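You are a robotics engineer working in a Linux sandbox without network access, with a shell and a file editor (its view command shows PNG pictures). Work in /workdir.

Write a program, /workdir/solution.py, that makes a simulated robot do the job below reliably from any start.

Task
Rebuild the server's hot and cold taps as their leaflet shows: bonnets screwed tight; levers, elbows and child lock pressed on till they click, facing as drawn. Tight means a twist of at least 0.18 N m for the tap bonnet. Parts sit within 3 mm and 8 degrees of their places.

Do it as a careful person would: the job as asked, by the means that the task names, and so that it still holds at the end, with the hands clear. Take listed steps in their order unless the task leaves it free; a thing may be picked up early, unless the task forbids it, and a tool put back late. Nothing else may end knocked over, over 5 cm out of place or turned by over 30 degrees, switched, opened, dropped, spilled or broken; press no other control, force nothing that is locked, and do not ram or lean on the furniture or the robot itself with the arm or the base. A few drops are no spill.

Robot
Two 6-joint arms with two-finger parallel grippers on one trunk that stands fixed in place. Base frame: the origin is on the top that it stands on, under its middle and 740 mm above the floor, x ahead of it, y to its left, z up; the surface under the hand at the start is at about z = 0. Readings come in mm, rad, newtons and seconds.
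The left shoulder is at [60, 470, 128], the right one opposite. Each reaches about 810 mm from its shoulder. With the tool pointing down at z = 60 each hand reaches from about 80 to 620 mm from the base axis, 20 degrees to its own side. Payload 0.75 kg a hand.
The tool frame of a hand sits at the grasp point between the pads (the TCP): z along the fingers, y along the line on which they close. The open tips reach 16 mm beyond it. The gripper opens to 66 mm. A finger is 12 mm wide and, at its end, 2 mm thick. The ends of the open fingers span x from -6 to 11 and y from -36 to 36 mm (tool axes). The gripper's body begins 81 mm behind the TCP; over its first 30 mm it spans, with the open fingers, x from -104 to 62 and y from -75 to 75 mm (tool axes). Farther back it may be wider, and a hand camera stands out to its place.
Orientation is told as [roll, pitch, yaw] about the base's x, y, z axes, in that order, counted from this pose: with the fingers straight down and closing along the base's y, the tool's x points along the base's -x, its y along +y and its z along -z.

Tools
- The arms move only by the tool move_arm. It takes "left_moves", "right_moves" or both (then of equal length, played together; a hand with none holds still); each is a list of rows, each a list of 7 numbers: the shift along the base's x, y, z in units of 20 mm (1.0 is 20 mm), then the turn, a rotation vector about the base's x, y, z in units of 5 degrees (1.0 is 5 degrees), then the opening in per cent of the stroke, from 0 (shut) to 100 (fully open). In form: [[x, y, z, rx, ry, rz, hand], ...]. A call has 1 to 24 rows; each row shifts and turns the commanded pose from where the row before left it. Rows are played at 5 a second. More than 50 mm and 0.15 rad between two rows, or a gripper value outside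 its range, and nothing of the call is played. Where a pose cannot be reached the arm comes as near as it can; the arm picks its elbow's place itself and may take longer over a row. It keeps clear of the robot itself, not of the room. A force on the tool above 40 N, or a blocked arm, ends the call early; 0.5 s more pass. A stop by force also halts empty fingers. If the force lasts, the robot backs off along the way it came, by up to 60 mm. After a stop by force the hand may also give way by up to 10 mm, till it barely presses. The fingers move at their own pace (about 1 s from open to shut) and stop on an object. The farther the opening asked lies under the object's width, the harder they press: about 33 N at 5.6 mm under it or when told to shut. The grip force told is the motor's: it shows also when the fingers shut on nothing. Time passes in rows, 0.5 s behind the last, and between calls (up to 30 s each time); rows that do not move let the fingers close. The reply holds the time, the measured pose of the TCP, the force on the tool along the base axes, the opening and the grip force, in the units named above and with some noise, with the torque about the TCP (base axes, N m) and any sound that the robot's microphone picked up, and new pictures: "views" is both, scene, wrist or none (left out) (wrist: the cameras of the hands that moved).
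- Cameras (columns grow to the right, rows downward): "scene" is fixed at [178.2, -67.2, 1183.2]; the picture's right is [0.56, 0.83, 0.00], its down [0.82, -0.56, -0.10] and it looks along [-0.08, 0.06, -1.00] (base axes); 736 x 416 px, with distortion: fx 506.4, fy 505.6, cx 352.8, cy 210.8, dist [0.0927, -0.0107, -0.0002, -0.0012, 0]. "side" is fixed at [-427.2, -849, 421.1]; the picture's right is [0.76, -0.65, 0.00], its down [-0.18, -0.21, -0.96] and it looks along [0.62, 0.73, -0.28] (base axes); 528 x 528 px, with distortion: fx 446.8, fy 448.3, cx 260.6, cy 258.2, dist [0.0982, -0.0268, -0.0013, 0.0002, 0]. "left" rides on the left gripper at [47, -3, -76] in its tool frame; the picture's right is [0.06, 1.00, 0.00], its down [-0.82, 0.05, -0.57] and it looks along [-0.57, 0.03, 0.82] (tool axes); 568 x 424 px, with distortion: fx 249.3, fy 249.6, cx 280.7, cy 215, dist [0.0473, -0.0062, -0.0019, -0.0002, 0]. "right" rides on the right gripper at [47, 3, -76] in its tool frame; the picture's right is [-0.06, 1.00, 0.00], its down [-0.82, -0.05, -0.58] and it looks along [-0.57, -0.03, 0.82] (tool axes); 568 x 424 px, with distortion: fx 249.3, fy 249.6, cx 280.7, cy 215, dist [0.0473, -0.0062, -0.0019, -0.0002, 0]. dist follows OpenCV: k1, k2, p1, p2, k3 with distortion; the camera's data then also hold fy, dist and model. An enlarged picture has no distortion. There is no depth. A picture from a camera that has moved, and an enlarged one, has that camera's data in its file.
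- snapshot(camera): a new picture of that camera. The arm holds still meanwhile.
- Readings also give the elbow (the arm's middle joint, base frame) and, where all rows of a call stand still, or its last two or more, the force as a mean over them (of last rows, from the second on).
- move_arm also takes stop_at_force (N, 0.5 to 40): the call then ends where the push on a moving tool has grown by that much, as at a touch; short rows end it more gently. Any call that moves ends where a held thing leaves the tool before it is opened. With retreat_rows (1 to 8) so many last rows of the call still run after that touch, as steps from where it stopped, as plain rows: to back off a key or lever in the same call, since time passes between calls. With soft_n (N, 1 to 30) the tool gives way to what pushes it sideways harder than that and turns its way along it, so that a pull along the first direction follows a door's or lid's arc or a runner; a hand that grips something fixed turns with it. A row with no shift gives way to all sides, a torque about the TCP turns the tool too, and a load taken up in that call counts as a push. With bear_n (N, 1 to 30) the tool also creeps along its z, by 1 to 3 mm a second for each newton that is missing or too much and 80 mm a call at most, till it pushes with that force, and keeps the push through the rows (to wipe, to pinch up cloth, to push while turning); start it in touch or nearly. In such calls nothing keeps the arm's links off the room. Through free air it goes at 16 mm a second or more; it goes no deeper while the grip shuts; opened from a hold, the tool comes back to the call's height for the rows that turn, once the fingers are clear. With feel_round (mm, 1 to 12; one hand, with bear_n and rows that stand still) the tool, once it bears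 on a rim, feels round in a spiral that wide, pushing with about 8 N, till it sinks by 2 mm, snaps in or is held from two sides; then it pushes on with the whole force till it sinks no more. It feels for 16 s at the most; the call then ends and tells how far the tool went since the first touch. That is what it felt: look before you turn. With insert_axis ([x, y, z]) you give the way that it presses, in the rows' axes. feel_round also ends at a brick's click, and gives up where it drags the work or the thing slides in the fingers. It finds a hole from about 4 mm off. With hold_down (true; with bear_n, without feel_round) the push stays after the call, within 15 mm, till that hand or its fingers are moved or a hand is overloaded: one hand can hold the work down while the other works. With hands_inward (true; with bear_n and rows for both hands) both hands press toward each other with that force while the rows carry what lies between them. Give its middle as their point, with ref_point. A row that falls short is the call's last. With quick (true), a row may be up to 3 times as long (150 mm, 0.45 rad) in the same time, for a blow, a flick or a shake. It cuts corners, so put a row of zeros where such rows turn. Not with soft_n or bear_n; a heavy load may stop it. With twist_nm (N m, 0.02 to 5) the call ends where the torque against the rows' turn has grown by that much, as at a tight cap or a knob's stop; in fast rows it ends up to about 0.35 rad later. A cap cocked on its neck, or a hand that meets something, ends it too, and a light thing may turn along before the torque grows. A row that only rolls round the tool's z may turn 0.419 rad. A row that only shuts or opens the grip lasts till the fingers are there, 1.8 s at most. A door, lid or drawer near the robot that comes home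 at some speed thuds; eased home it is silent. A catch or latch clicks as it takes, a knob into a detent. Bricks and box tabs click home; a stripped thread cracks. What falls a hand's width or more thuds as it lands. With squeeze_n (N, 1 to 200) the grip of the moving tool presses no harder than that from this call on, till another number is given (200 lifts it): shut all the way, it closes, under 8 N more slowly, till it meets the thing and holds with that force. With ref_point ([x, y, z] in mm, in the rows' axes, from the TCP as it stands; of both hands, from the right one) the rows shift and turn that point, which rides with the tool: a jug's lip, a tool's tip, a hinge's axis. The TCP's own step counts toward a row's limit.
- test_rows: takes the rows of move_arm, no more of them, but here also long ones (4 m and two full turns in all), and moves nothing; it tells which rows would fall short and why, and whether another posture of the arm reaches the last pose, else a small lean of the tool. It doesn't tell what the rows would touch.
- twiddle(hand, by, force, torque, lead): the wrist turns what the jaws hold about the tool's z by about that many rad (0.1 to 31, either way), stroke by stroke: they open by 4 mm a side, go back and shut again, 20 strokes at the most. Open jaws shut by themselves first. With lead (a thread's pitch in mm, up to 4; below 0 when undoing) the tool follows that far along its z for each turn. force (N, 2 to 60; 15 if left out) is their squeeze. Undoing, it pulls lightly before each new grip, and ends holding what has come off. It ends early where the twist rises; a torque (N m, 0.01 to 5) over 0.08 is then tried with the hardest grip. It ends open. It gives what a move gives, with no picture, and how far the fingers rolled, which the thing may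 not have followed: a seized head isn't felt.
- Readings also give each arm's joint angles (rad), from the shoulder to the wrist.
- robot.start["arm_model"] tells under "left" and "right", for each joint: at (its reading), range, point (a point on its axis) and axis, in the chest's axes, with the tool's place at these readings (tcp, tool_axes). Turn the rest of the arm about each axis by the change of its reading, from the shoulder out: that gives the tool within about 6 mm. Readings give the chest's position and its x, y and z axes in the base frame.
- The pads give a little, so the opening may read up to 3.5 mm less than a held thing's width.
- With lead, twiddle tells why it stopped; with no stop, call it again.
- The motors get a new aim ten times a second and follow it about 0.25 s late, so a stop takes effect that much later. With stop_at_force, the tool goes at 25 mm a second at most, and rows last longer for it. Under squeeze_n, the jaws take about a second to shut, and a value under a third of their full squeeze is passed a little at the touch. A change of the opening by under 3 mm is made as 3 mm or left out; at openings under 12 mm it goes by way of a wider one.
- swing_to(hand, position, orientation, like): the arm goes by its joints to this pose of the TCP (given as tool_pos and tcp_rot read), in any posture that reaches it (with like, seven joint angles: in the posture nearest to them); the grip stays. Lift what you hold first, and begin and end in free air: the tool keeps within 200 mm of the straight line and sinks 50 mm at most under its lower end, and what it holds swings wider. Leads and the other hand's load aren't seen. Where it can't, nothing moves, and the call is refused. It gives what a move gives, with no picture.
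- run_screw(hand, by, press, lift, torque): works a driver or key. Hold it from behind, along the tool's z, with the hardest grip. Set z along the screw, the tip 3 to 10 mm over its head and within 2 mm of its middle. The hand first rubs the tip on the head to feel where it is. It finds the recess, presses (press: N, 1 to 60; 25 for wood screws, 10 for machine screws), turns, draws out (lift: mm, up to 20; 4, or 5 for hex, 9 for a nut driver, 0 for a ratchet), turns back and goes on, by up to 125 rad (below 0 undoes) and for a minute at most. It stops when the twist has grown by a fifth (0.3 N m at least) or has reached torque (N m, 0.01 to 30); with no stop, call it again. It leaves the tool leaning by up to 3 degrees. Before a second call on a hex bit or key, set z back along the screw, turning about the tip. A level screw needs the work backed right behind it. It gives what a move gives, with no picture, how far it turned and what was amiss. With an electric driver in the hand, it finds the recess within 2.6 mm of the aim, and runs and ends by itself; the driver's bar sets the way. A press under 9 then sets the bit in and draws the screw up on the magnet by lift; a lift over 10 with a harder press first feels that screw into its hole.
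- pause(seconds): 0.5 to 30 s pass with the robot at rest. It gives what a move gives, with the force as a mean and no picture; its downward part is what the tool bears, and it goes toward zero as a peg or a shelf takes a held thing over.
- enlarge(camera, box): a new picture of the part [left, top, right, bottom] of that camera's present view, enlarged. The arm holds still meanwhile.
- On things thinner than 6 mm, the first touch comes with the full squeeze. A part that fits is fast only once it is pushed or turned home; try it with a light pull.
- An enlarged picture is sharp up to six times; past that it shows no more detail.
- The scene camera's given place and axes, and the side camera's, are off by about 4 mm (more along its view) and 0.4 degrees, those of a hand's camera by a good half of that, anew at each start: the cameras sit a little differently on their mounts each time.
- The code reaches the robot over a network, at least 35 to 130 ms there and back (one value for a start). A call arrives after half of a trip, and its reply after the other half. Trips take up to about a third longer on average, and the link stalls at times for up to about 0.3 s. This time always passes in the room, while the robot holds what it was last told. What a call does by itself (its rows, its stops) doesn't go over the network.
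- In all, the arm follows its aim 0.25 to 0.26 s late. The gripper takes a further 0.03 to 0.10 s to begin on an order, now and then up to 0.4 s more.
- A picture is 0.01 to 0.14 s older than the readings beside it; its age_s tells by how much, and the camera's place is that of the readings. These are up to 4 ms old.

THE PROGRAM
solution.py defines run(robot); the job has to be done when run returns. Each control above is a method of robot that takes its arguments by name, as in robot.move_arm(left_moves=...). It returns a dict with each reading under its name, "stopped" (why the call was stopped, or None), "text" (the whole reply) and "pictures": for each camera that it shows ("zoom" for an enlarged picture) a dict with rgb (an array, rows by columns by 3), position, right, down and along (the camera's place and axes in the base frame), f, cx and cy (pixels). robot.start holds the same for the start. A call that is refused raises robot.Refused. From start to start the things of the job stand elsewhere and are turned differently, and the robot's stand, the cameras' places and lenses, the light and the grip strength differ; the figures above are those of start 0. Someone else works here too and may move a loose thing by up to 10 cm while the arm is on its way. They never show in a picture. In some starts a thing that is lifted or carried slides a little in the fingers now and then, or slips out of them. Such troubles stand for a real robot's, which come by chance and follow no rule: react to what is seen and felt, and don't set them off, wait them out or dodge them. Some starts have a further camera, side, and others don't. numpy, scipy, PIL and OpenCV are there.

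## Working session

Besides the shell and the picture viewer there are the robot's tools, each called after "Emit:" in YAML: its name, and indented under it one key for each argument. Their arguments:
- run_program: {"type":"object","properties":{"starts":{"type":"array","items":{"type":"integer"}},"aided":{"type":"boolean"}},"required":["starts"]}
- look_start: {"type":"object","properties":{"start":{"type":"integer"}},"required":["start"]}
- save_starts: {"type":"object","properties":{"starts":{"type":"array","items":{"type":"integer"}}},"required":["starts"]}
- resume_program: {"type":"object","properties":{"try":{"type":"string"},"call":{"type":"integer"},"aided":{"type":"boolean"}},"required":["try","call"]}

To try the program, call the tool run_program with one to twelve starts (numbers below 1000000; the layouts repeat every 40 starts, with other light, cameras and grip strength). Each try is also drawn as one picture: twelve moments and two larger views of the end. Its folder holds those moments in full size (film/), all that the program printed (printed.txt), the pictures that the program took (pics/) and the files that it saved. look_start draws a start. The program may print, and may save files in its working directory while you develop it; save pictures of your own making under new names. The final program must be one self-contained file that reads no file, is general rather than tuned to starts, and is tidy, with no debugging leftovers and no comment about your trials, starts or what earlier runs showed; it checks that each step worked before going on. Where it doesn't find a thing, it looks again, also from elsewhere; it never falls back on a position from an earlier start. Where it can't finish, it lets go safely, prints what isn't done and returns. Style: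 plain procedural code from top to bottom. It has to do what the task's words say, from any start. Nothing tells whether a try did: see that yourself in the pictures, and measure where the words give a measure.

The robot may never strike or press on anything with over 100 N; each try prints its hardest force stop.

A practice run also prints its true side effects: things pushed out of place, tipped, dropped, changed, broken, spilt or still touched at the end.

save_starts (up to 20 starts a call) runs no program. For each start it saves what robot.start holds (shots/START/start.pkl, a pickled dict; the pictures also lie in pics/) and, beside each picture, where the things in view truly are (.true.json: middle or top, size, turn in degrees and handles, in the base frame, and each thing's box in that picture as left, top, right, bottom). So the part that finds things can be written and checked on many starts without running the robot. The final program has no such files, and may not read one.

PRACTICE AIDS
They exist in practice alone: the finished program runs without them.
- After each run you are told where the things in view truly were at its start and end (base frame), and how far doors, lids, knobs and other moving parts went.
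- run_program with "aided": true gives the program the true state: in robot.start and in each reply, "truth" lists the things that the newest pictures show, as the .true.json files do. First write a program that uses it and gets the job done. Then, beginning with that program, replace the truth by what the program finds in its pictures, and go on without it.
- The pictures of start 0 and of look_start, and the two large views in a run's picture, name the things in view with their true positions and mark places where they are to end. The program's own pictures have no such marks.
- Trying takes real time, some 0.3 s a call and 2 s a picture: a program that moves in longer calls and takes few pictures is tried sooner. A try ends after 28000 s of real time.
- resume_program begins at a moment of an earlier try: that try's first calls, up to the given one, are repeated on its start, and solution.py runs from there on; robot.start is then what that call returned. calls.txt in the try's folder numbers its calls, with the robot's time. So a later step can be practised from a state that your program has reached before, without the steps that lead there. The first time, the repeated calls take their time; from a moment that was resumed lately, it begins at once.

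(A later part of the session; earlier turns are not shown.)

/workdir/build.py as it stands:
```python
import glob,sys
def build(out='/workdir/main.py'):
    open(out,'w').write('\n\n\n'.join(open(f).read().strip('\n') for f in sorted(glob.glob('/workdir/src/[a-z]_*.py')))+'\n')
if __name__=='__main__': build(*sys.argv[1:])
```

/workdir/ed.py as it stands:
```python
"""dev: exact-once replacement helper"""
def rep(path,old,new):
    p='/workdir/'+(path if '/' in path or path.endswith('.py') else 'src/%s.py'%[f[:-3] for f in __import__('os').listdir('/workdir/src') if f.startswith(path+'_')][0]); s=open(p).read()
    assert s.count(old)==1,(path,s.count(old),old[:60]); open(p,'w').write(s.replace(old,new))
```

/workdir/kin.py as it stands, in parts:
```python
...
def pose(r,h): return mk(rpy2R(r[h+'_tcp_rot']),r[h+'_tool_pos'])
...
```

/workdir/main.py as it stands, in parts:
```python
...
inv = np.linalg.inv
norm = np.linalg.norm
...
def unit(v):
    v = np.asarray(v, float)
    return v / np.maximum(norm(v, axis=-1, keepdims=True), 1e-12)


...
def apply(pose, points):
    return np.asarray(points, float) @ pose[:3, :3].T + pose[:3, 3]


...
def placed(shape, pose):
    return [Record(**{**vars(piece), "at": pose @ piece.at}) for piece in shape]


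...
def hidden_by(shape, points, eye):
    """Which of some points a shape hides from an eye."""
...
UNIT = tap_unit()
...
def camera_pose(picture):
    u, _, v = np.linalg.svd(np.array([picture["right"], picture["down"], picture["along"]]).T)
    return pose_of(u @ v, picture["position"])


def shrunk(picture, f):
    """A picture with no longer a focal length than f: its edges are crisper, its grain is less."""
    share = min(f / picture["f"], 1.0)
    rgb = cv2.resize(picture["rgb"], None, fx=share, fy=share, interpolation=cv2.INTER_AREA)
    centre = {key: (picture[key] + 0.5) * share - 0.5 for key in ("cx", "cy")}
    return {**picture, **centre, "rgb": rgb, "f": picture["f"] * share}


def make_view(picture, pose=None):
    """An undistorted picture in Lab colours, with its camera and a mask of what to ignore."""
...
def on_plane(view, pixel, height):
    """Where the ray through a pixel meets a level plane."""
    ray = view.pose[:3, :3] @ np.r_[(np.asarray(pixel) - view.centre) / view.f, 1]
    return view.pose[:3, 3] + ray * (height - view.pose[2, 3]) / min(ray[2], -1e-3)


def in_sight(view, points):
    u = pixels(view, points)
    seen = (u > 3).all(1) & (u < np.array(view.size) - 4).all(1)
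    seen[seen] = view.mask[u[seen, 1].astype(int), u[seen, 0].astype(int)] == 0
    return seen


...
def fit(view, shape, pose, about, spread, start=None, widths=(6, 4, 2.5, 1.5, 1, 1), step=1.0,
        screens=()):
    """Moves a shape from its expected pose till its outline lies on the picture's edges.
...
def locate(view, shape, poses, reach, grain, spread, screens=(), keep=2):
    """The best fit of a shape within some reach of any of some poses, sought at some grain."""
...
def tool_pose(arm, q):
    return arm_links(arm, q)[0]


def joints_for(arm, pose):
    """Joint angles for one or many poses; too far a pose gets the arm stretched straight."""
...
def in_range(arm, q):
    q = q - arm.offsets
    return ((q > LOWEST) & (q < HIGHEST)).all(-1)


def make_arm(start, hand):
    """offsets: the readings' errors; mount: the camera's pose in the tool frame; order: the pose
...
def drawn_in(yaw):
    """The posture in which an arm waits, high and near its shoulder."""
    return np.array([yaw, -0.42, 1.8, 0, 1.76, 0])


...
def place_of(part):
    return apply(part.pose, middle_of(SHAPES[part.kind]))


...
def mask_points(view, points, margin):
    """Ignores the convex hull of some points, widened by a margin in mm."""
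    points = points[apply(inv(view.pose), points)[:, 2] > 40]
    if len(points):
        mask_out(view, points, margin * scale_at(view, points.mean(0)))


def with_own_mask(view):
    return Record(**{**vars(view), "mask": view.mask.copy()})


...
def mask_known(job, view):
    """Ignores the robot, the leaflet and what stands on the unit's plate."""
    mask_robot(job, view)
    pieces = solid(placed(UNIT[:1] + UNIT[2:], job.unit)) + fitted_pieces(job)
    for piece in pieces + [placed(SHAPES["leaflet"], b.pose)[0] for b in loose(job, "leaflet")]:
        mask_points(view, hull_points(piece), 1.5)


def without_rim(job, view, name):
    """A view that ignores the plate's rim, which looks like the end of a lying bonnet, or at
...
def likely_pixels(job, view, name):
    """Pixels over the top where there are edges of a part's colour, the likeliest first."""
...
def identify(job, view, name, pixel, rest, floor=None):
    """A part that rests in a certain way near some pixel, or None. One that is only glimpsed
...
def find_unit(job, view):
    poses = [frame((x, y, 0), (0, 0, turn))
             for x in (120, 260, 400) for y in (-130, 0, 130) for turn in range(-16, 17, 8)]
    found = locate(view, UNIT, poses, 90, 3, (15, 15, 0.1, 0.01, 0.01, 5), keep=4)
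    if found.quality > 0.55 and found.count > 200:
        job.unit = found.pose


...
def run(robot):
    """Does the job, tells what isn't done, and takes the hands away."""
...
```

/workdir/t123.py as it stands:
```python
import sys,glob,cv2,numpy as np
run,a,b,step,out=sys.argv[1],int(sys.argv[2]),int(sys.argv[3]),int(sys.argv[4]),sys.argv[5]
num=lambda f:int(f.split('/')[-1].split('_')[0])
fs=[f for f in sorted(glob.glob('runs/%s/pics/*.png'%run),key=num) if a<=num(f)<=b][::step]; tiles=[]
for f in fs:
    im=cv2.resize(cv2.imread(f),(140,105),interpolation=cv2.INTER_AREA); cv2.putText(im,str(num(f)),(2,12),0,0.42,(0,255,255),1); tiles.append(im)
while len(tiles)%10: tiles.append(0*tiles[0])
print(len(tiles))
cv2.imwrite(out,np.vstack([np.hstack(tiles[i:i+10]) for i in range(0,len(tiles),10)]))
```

View /workdir/tmp/a.png

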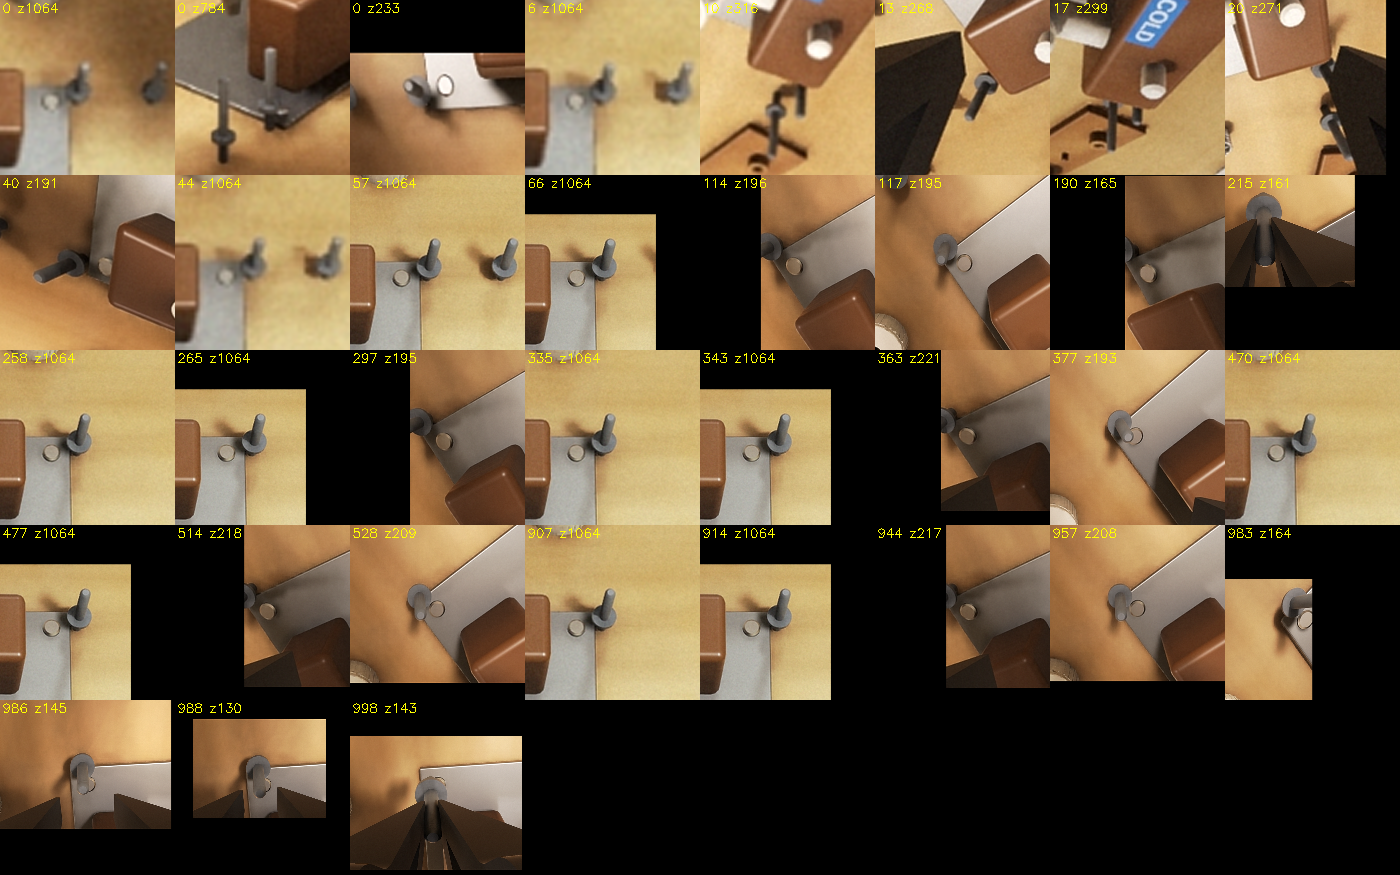

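View /workdir/tmp/b.png

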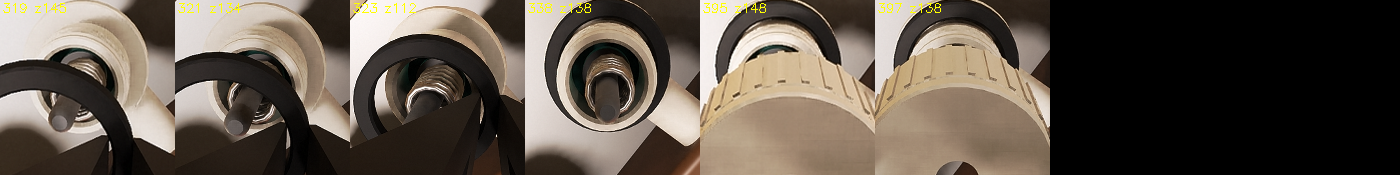

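```bash
cd /workdir && ls shots | head -50 | tr '\n' ' '; ls shots/29 shots/29/pics 2>/dev/null | head -20; f=$(ls shots/*/pics/*scene*.true.json | head -1); head -c 700 $f; nproc
```

```text
0 1 10 11 12 13 14 15 16 17 18 19 2 20 21 22 23 24 25 26 27 28 29 3 30 31 32 33 34 35 36 37 38 39 4 5 6 7 8 9 shots/29:
pics
start.pkl

shots/29/pics:
000_left.json
000_left.png
000_left.true.json
000_right.json
000_right.png
000_right.true.json
000_scene.json
000_scene.png
000_scene.true.json
000_side.json
000_side.png
000_side.true.json
{"time_s": 0.0, "things": [{"name": "valve cup", "centre": [96.0, 118.0, 10.0], "size": [20.0, 20.0, 20.0], "yaw": -171.0, "tilt": 0, "foot_top_z": [0.0, 20.0], "box": [394, 182, 403, 192]}, {"name": "valve stem", "centre": [361.0, 198.0, 26.0], "size": [14.0, 14.0, 52.0], "yaw": 149.0, "tilt": 0, "foot_top_z": [0.0, 52.0], "box": [491, 260, 500, 266]}, {"name": "valve spring", "centre": [339.0, 261.0, 8.0], "size": [14.0, 14.0, 16.0], "yaw": 134.0, "tilt": 0, "foot_top_z": [0.0, 16.0], "box": [506, 237, 514, 242]}, {"name": "sealing ring", "centre": [232.0, 350.0, 21.0], "size": [37.0, 37.0, 5.0], "yaw": -78.0, "tilt": 0, "foot_top_z": [18.0, 23.0], "box": [507, 171, 524, 187]}, {"name": "v2
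```

```bash
cd /workdir && cat sf.py; ls runs/076_start2029 | head; ls runs/076_start2029 | wc -l; grep -n "hand_view\|scene_view\|pickle" devrun.py | head -20; grep -n "SEARCHED\|STEP" runs/076_start2029/out.txt | head -12 | cut -c1-200
```

```text
import sys,cv2
from mont import montage
d=sys.argv[1]; d=d if '/' in d else 'runs/'+d
ks=[int(k) for k in sys.argv[2].split(',')]
montage([cv2.imread(f'{d}/fits/{k:03d}.jpg') for k in ks],'tmp/a.png',int(sys.argv[3]) if len(sys.argv)>3 else 3,float(sys.argv[4]) if len(sys.argv)>4 else 1,ks)
__pycache__
calls.pkl
calls.txt
ck_bluelever.pkl
ck_bonnet.pkl
ck_cup.pkl
ck_elbow.pkl
ck_lock.pkl
ck_redlever.pkl
ck_ring.pkl
21
3:import harness as H, numpy as np, pickle, os, traceback, time, shutil, importlib.util
30:    wrap('hand_view',lambda r,b,*a,**k:last.update(view=r))
42:        v=last['view']; pickle.dump(dict(n=S['n'],kind=plan.part.kind,way=plan.way,pose=arm.pose,width=arm.width,before=b,after=plan.held,ok=bool(r),png=H.cv2.imencode('.png',v.rgb)[1],mask=H.cv2.imencode('.png',v.mask)[1],f=v.f,centre=v.centre,cam=v.pose),HELD); HELD.flush()
77:        rb=job.robot; job.robot=None; pickle.dump((job,S['n']),open(d+'/ck_%s.pkl'%name.replace(' ',''),'wb')); job.robot=rb; P('STEP',name,'cpu %d'%time.process_time())
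97:            job,n=pickle.load(open('/workdir/runs/%s/%s.pkl'%(resume[0],f),'rb')); job.robot=robot; H.STATE['n']=n; upgrade(M,job,resume[1])
2: 117.7 #59 SEARCHED all missing [] ['block[282, -286, 8] q0.65']
3: 117.7 #59 STEP cup cpu 51
21: 198.0 #124 SEARCHED ['cup'] missing [] ['cup[280, 364, 10] q0.83']
32: 272.9 #156 STEP stem cpu 99
59: 377.1 #228 STEP spring cpu 118
79: 452.7 #283 STEP ring cpu 123
102: 547.6 #356 STEP bonnet cpu 132
177: 974.2 #634 STEP elbow cpu 148
237:1305.7 #816 STEP red lever cpu 229
253:1373.4 #860 STEP blue lever cpu 234
269:1450.4 #908 STEP lock cpu 241
```

```bash
cd /workdir && cat > t125.py <<'E'
import sys,glob,json,cv2,numpy as np,importlib.util
from multiprocessing import Pool
import main as S
cv2.setNumThreads(1)
num=lambda f:int(f.split('/')[-1].split('_')[0])
def load(f):
    c=json.load(open(f)); c['rgb']=cv2.imread(f[:-5]+'.png')[...,::-1].copy(); c.setdefault('f',c.get('fx')); return c
def variant(job,view,how):
    view,plate=S.with_own_mask(view),S.placed(S.UNIT,job.unit)[1]
    corners=S.apply(plate.at,plate.half*[(1,1,1),(1,-1,1),(-1,-1,1),(-1,1,1)])
    if how=='disc': return S.without_rim(job,view,'stem')
    if how=='none': return view
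    for c,a,b in zip(corners,np.roll(corners,1,0),np.roll(corners,-1,0)):
        for o in (a,b):
            line=np.linspace(c,c+S.unit(o-c)*(16 if how=='thin' else S.norm(o-c)),4); S.mask_points(view,np.vstack([line,line*[1,1,0]]),1.0)
    return view
def one(run):
    n0=int(run.split('start')[1]); fs=sorted(glob.glob(run+'/pics/*.json'),key=num)
    start=__import__('pickle').load(open('shots/%d/start.pkl'%(n0%40),'rb'))
    truth=[t['centre'] for t in json.load(open('shots/%d/pics/000_scene.true.json'%(n0%40)))['things'] if t['name']=='valve stem']
    job=S.Record(arms=[S.make_arm(start,h) for h in S.HANDS],unit=None,things=[],dropped=set(),found_empty=[])
    for a in job.arms: a.q=S.drawn_in(0.3*a.side); a.pose=S.tool_pose(a,a.q)
    sc=[f for f in fs if 'scene' in f and num(f)<70][-1]; v=S.make_view(load(sc)); S.find_unit(job,v)
    if job.unit is None: return run+' no unit'
    job.unit=S.locate(v,S.UNIT,[job.unit],25,2,(15,15,5,.5,.5,2)).pose
    plate=S.placed(S.UNIT,job.unit)[1]; corners=S.apply(plate.at,plate.half*[(1,1,1),(1,-1,1),(-1,-1,1),(-1,1,1)])
    res={h:[] for h in ('disc','thin','rim','none')}
    for f in fs:
        if 'zoom' not in f or not num(sc)<num(f)<num(sc)+17: continue
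        c=load(f)
        if S.norm(np.array(c['position'])-v.pose[:3,3])>1: continue
        view=S.make_view(c)
        if not S.in_sight(view,corners).any(): continue
        S.mask_known(job,view)
        for h in res:
            seen=variant(job,view,h)
            for px in S.likely_pixels(job,seen,'stem'):
                if S.norm((S.on_plane(seen,px,11)-plate.at[:3,3])[:2])>180: continue
                p=S.identify(job,seen,'stem',px,S.UPRIGHT)
                if p:
                    at=S.place_of(p); true=min(S.norm((at-t)[:2]) for t in truth+[[9e3,0,0]])<20
                    res[h].append('%s%.2f%s'%('T' if true else 'F',p.quality,'c' if S.norm((corners-at)[:,:2],axis=1).min()<25 else ''))
    return run[5:]+' '+' | '.join(' '.join(res[h]) for h in res)
if __name__=='__main__':
    for r in Pool(2).imap(one,sorted(glob.glob('runs/07[578]_start*'))): print(r,flush=True)
E
time ./py t125.py
```

```text
075_start2000 T0.90 | T0.90 | T0.90 | T0.90
075_start2001 T0.81 F0.55 T0.84 | T0.81 F0.55 T0.84 | T0.81 F0.55 T0.84 | T0.81 F0.55 T0.84
075_start2002 F0.57 | F0.57 | F0.57 | F0.57 F0.57c
075_start2003 F0.54 | F0.54 | F0.54 | F0.54
075_start2004 F0.51 | F0.51 | F0.51 | F0.51 F0.54c
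075_start2005  |  |  | 
075_start2006 T0.88 T0.87 | T0.88 T0.87 | T0.88 T0.87 | T0.88 T0.87
075_start2007 T0.85 | T0.85 | T0.85 | T0.85
075_start2008  |  |  | 
075_start2009  |  |  | 
075_start2010 F0.52 | F0.52 | F0.52 T0.76 | F0.52
075_start2011 F0.54 T0.91 | F0.54 T0.91 | F0.54 T0.91 | F0.54 T0.91
077_start2013 T0.87 | T0.87 | T0.87 | T0.87
077_start2014 T0.56 T0.56 | T0.56 T0.56 | T0.56 T0.56 | T0.56 T0.56
077_start2015 F0.57 F0.58 T0.79 | F0.57 F0.58 T0.79 | F0.57 F0.58 T0.79 | F0.57 F0.58 T0.79
077_start2016 T0.84 | T0.84 | T0.84 | T0.84
077_start2017 T0.93 T0.90 | T0.93 T0.90 | T0.93 T0.90 | T0.93 T0.90
077_start2018 T0.93 T0.92 F0.54 T0.92 | T0.93 T0.92 F0.54 T0.92 | T0.93 T0.92 F0.54 T0.92 | T0.93 T0.92 F0.54 T0.92
077_start2019 T0.88 T0.88 T0.87 T0.89 | T0.88 T0.88 T0.87 T0.89 | T0.88 T0.88 T0.87 T0.89 | T0.88 T0.88 T0.87 T0.89
077_start2020 T0.86 T0.93 | T0.86 T0.93 | T0.86 T0.93 | T0.86 T0.93
077_start2021 T0.90 | T0.90 | T0.90 | T0.90
077_start2022  |  |  | 
077_start2023 T0.83 T0.86 | T0.83 T0.86 | T0.83 T0.86 T0.54 | T0.83 T0.86
077_start2024 T0.65 F0.58 F0.64 F0.55 T0.65 | T0.65 F0.58 F0.64 F0.55 T0.65 | T0.65 F0.64 F0.55 T0.65 | T0.65 F0.58 F0.64 F0.55 T0.65
078_start2105  |  |  | 
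078_start2106 F0.56 T0.85c F0.57 | T0.85c F0.56 F0.57 | T0.85c F0.53 | T0.85c F0.56 F0.57
078_start2107 T0.90 | T0.90 | T0.90 | T0.90
078_start2108 T0.83 | T0.83 | T0.83 | T0.83
078_start2109 F0.51 F0.56 T0.86 F0.60 | F0.51 F0.56 T0.86 T0.88c F0.60 | F0.51 F0.56 T0.86 T0.88c F0.60 | F0.51 F0.56 T0.86c T0.86 F0.60
078_start2110 F0.62 F0.58 | F0.62 F0.58 | F0.62 F0.58 | F0.62 F0.58
078_start2111 T0.84 T0.84 T0.79 | T0.84 T0.84 T0.79 | T0.84 T0.84 T0.79 | T0.84 T0.84 T0.79
078_start2112 T0.90 T0.90 F0.57 T0.91 T0.91 | T0.90 T0.90 F0.57 T0.91 T0.91 | T0.90 T0.90 F0.57 T0.91 T0.91 | T0.90 T0.90 F0.57 T0.91 T0.91
078_start2113 T0.86 T0.88 T0.87 | T0.86 T0.88 T0.87 | T0.86 T0.88 T0.87 | T0.86 T0.88 T0.87
078_start2114 F0.57 | F0.57 | F0.57 | F0.57
078_start2115 T0.82 T0.80 | T0.82 T0.80 | T0.82 T0.80 | T0.82 T0.80
078_start2116 T0.93 | T0.93 | T0.93 | T0.93
real	1m32.976s
user	2m50.659s
sys	0m2.428s
```

```bash
cd /workdir && ls runs/076_start2029/pics | wc -l; ./py -c "
import pickle
c=pickle.load(open('runs/076_start2029/calls.pkl','rb')); print(type(c)); print(c if len(str(c))<600 else str(c)[:600])"; ls runs/076_start2029/pics | sed -n 20,26p; ls -d runs/07[36]*
```

```text
424
<class 'tuple'>
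('start', {}, {'stopped': None, 'text': 'time: 0.0\nleft_tool_pos: [343.1, 239.8, 247.0]\nleft_tcp_rot: [0.007, 0.007, -0.002]\nleft_ft_force: [0.0, 0.4, 0.4]\nleft_torque: [0.01, -0.02, -0.01]\nleft_width: 65.9\nleft_gripper_force: 0.0\nleft_joint angles: [0.682, 0.028, 0.0, 1.477, 0.0, 1.649, 0.681]\nleft_elbow: [113.1, 427.1, 426.0]\nright_tool_pos: [339.5, -100.9, 244.9]\nright_tcp_rot: [-0.012, 0.009, 0.0]\nright_ft_force: [-0.4, -0.5, 0.4]\nright_torque: [0.06, -0.03, -0.02]\nright_width: 65.9\nright_gripper_force: 0.0\nright_joint angles: [0.923, 0.405, 0.0, 0.949, 0.0, 1.801, 0.922]\nr
029_right.png
032_zoom.json
032_zoom.png
036_zoom.json
036_zoom.png
040_zoom.json
040_zoom.png
runs/073_start1097
runs/073_start1098
runs/073_start1099
runs/073_start1100
runs/073_start1101
runs/073_start1102
runs/073_start1103
runs/073_start1104
runs/073_start1105
runs/073_start1106
runs/073_start1107
runs/073_start1108
runs/076_start2012
runs/076_start2029
runs/076_start2030
runs/076_start2031
runs/076_start2032
runs/076_start2033
runs/076_start2034
runs/076_start2035
runs/076_start2036
runs/076_start2037
runs/076_start2038
runs/076_start2039
```

```bash
cd /workdir && cat > t126.py <<'E'
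import sys,glob,json,cv2,pickle,numpy as np
from multiprocessing import Pool
import main as S
from t125 import load,num
cv2.setNumThreads(1)
def variant(job,view,how):
    view,plate=S.with_own_mask(view),S.placed(S.UNIT,job.unit)[1]
    corners=S.apply(plate.at,plate.half*[(1,1,1),(1,-1,1),(-1,-1,1),(-1,1,1)])
    if how=='disc': return S.without_rim(job,view,'stem')
    if how=='none': return view
    for c,a,b in zip(corners,np.roll(corners,1,0),np.roll(corners,-1,0)):
        for o in (a,b):
            line=np.linspace(c,c+S.unit(o-c)*16,4); S.mask_points(view,np.vstack([line,line*[1,1,0]]),float(how))
    return view
def one(run):
    n0=int(run.split('start')[1]); fs=sorted(glob.glob(run+'/pics/*.json'),key=num)
    truth=[t['centre'] for t in json.load(open('shots/%d/pics/000_scene.true.json'%(n0%40)))['things'] if t['name']=='valve stem']
    job,_=pickle.load(open(run+'/ck_cup.pkl','rb')); job.things=[]
    plate=S.placed(S.UNIT,job.unit)[1]; corners=S.apply(plate.at,plate.half*[(1,1,1),(1,-1,1),(-1,-1,1),(-1,1,1)])
    res={h:[] for h in ('disc','1','2','none')}; count=0
    for f in fs:
        if 'true' in f or not 40<num(f)<420 or 'zoom' not in f: continue
        c=load(f)
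        if c['position'][2]>400: continue
        best=None
        for a in job.arms:
            read=S.camera_pose(c)@S.inv(a.given_mount); q=S.joints_for(a,read)
            if not S.in_range(a,q+a.offsets): continue
            pose=S.tool_pose(a,q+a.offsets)@a.mount; v=S.make_view(S.shrunk(c,560),pose)
            if not (S.in_sight(v,corners)&~S.hidden_by(S.placed(S.UNIT[:1]+S.UNIT[2:],job.unit),corners,pose[:3,3])).any(): continue
            fo=S.fit(v,S.UNIT,job.unit,job.unit,(.5,.5,.5,.1,.1,.1),widths=(3,2,1))
            if fo.quality>.35 and (best is None or fo.quality>best[0]): best=fo.quality,v,a,q
        if best is None: continue
        _,view,a,q=best; count+=1
        if count>14: break
        for o in job.arms: o.q=S.drawn_in(.3*o.side)
        a.q=q+a.offsets; S.mask_known(job,view)
        for h in res:
            seen=variant(job,view,h)
            for px in S.likely_pixels(job,seen,'stem'):
                if S.norm((S.on_plane(seen,px,11)-corners)[:,:2],axis=1).min()>35: continue
                p=S.identify(job,seen,'stem',px,S.UPRIGHT)
                if p:
                    at=S.place_of(p); true=min(S.norm((at-t)[:2]) for t in truth+[[9e3,0,0]])<12
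                    res[h].append('%s%.2f@%d'%('T' if true else 'F',p.quality,num(f)))
    return run[5:]+' %d: '%count+' | '.join(' '.join(res[h]) for h in res)
if __name__=='__main__':
    for r in Pool(2).imap(one,sorted(glob.glob('runs/07[36]_start*'))): print(r,flush=True)
E
time ./py t126.py
```

```text
073_start1097 15:  |  |  | 
073_start1098 15: T0.84@71 T0.90@188 F0.57@188 T0.88@209 T0.90@211 | T0.84@71 T0.90@188 F0.51@188 T0.88@209 T0.90@211 | T0.84@71 T0.90@188 F0.51@188 T0.88@209 T0.90@211 | T0.84@71 T0.90@188 F0.51@188 T0.88@209 T0.90@211
073_start1099 15: T0.78@132 T0.85@135 T0.88@138 | T0.78@132 T0.85@135 T0.88@138 | T0.78@132 T0.85@135 T0.88@138 | T0.78@132 T0.85@135 T0.88@138 F0.51@202 F0.51@202
073_start1100 12:  |  |  | 
073_start1101 6:  |  |  | 
073_start1102 12:  |  |  | 
073_start1103 15:  |  |  | F0.52@145 F0.51@145
073_start1104 12:  |  |  | 
073_start1105 15: T0.84@132 T0.87@135 T0.88@137 T0.88@137 | T0.84@132 T0.87@135 T0.88@137 T0.88@137 | T0.84@132 T0.87@135 T0.88@137 T0.88@137 | T0.84@132 T0.87@135 T0.88@137 T0.88@137
073_start1106 15: T0.84@153 T0.86@157 T0.86@157 T0.85@159 T0.85@159 | T0.85@153 T0.87@157 T0.85@159 | T0.85@153 T0.87@157 T0.85@159 | T0.85@153 T0.87@157 T0.85@159
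073_start1107 15:  |  |  | 
073_start1108 15:  |  |  | 
076_start2012 9:  |  |  | 
076_start2029 15: T0.79@232 | T0.76@232 | T0.75@232 | T0.80@194 T0.75@232 T0.88@235 T0.85@237 T0.85@237 T0.80@237
076_start2030 8:  |  |  | 
076_start2031 15:  |  |  | 
076_start2032 15:  |  |  | 
076_start2033 15: T0.80@192 T0.84@195 T0.86@197 | T0.80@192 T0.83@195 T0.85@197 T0.84@197 T0.84@197 | T0.80@192 T0.83@195 T0.85@197 T0.84@197 T0.84@197 | T0.80@192 T0.83@195 T0.85@197 T0.84@197
076_start2034 15: F0.58@181 | F0.58@181 | F0.58@181 | F0.58@181
076_start2035 15: F0.52@120 |  |  | 
076_start2036 15:  |  |  | 
076_start2037 15:  |  |  | 
076_start2038 15:  |  |  | 
076_start2039 15:  |  |  | F0.56@141
real	1m40.056s
user	2m57.406s
sys	0m3.396s
```

```bash
cd /workdir && cat > tmp/e.py <<'E'
from ed import rep
rep('g','''    for side in np.linspace(corners, np.roll(corners, 1, 0), 8, axis=1):
        if name == "bonnet":
            mask_points(view, np.vstack([side, side * [1, 1, 0]]), 2)
        elif name == "stem":
            mask_points(view, np.vstack([side[0], side[0] * [1, 1, 0]]), 11)
''','''    for way in (1, -1) if name in ("bonnet", "stem") else ():
        others = np.roll(corners, way, 0)
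        ends = others if name == "bonnet" else corners + 16 * unit(others - corners)
        for edge in np.linspace(corners, ends, 8, axis=1):
            mask_points(view, np.vstack([edge, edge * [1, 1, 0]]), 2)
''')
E
./py tmp/e.py && python build.py && diff main.py good_077.py; sed -i "s/res={h:\[\] for h in ('disc','thin','rim','none')}/res={h:[] for h in ('disc',)}/" t125.py && ./py t125.py | tr '\n' ';'; ./py t123.py 078_start2106 0 2000 3 tmp/a.png; ./py t123.py 078_start2116 0 2000 3 tmp/b.png
```

```text
1178,1182c1178,1182
<     for way in (1, -1) if name in ("bonnet", "stem") else ():
<         others = np.roll(corners, way, 0)
<         ends = others if name == "bonnet" else corners + 16 * unit(others - corners)
<         for edge in np.linspace(corners, ends, 8, axis=1):
<             mask_points(view, np.vstack([edge, edge * [1, 1, 0]]), 2)
---
>     for side in np.linspace(corners, np.roll(corners, 1, 0), 8, axis=1):
>         if name == "bonnet":
>             mask_points(view, np.vstack([side, side * [1, 1, 0]]), 2)
>         elif name == "stem":
>             mask_points(view, np.vstack([side[0], side[0] * [1, 1, 0]]), 11)
075_start2000 T0.90;075_start2001 T0.81 F0.55 T0.84;075_start2002 F0.57;075_start2003 F0.54;075_start2004 F0.51;075_start2005 ;075_start2006 T0.88 T0.87;075_start2007 T0.85;075_start2008 ;075_start2009 ;075_start2010 F0.52;075_start2011 F0.54 T0.91;077_start2013 T0.87;077_start2014 T0.56 T0.56;077_start2015 F0.57 F0.58 T0.79;077_start2016 T0.84;077_start2017 T0.93 T0.90;077_start2018 T0.93 T0.92 F0.54 T0.92;077_start2019 T0.88 T0.88 T0.87 T0.89;077_start2020 T0.86 T0.93;077_start2021 T0.90;077_start2022 ;077_start2023 T0.83 T0.86;077_start2024 T0.65 F0.58 F0.64 F0.55 T0.65;078_start2105 ;078_start2106 T0.85c F0.56 F0.57;078_start2107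 T0.90;078_start2108 T0.83;078_start2109 F0.51 F0.56 T0.86 T0.89c F0.60;078_start2110 F0.62 F0.58;078_start2111 T0.84 T0.84 T0.79;078_start2112 T0.90 T0.90 F0.57 T0.91 T0.91;078_start2113 T0.86 T0.88 T0.87;078_start2114 F0.57;078_start2115 T0.82 T0.80;078_start2116 T0.93;80
90
```

View /workdir/tmp/a.png

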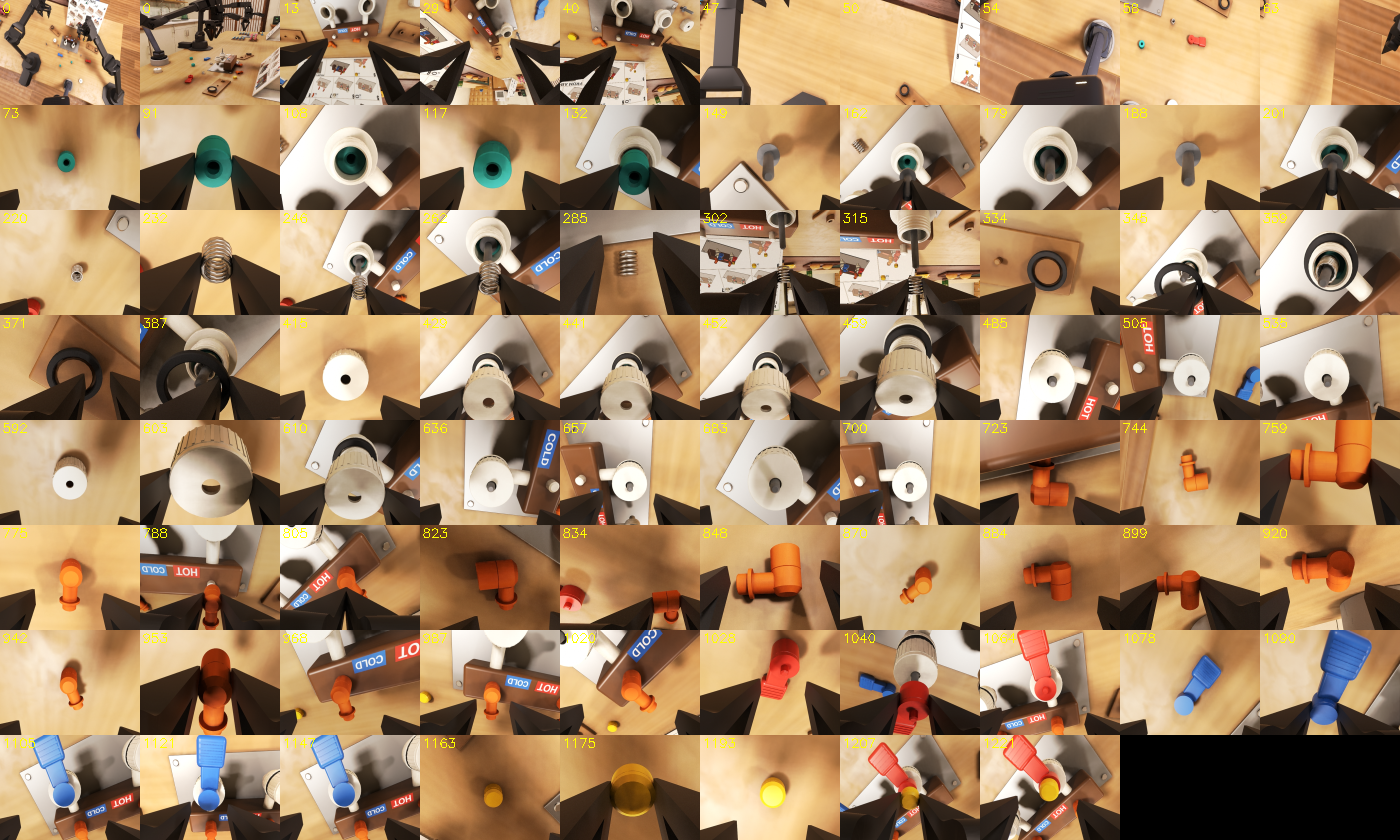

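View /workdir/tmp/b.png

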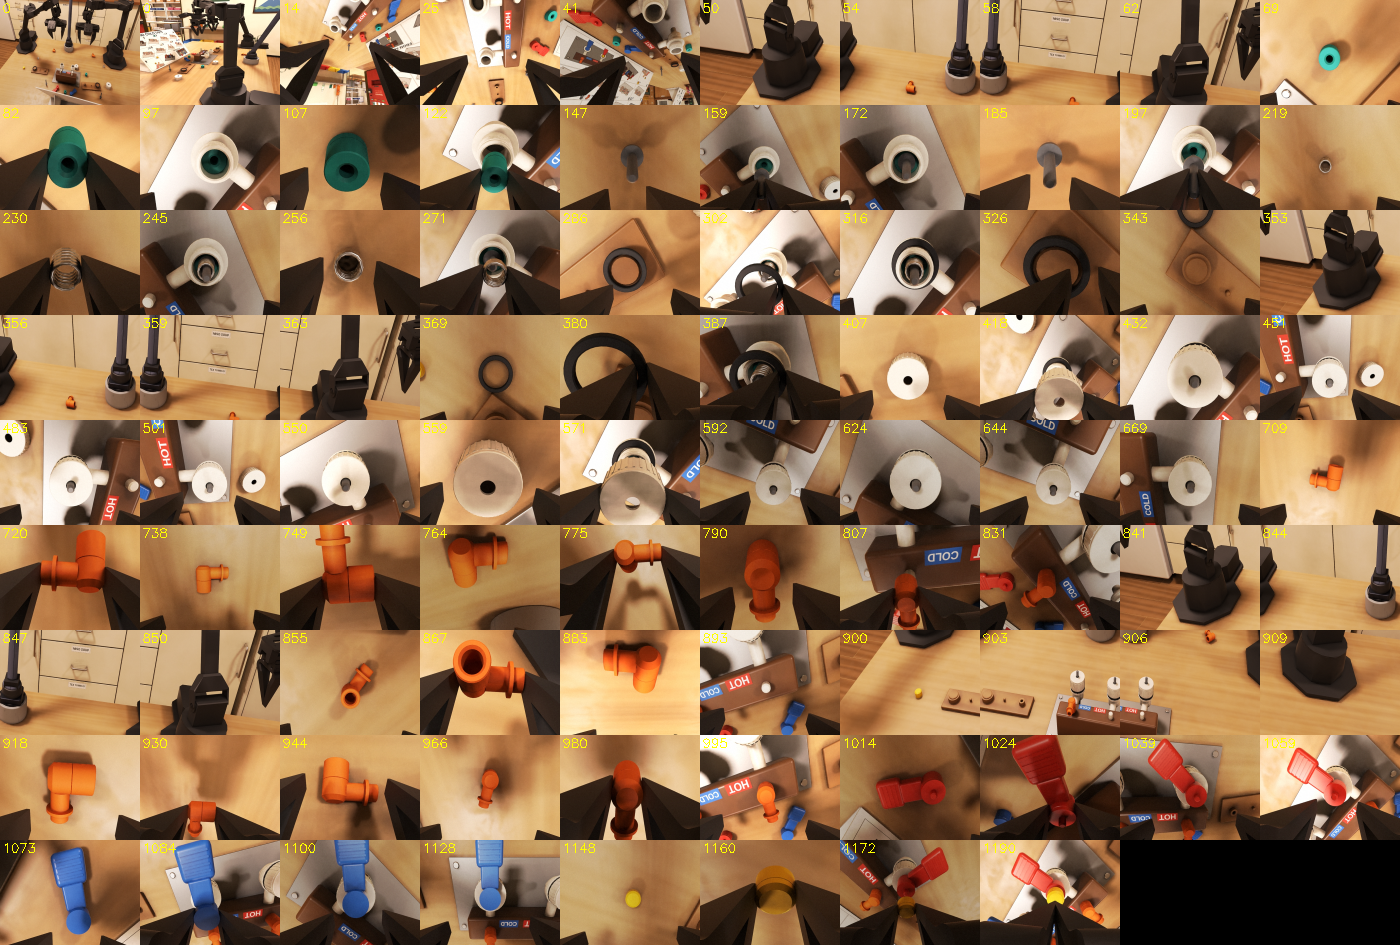

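```bash
cd /workdir && cp main.py cand_079.py && cp main.py solution.py && awk 'length>100' solution.py | wc -l
```

```text
0
```

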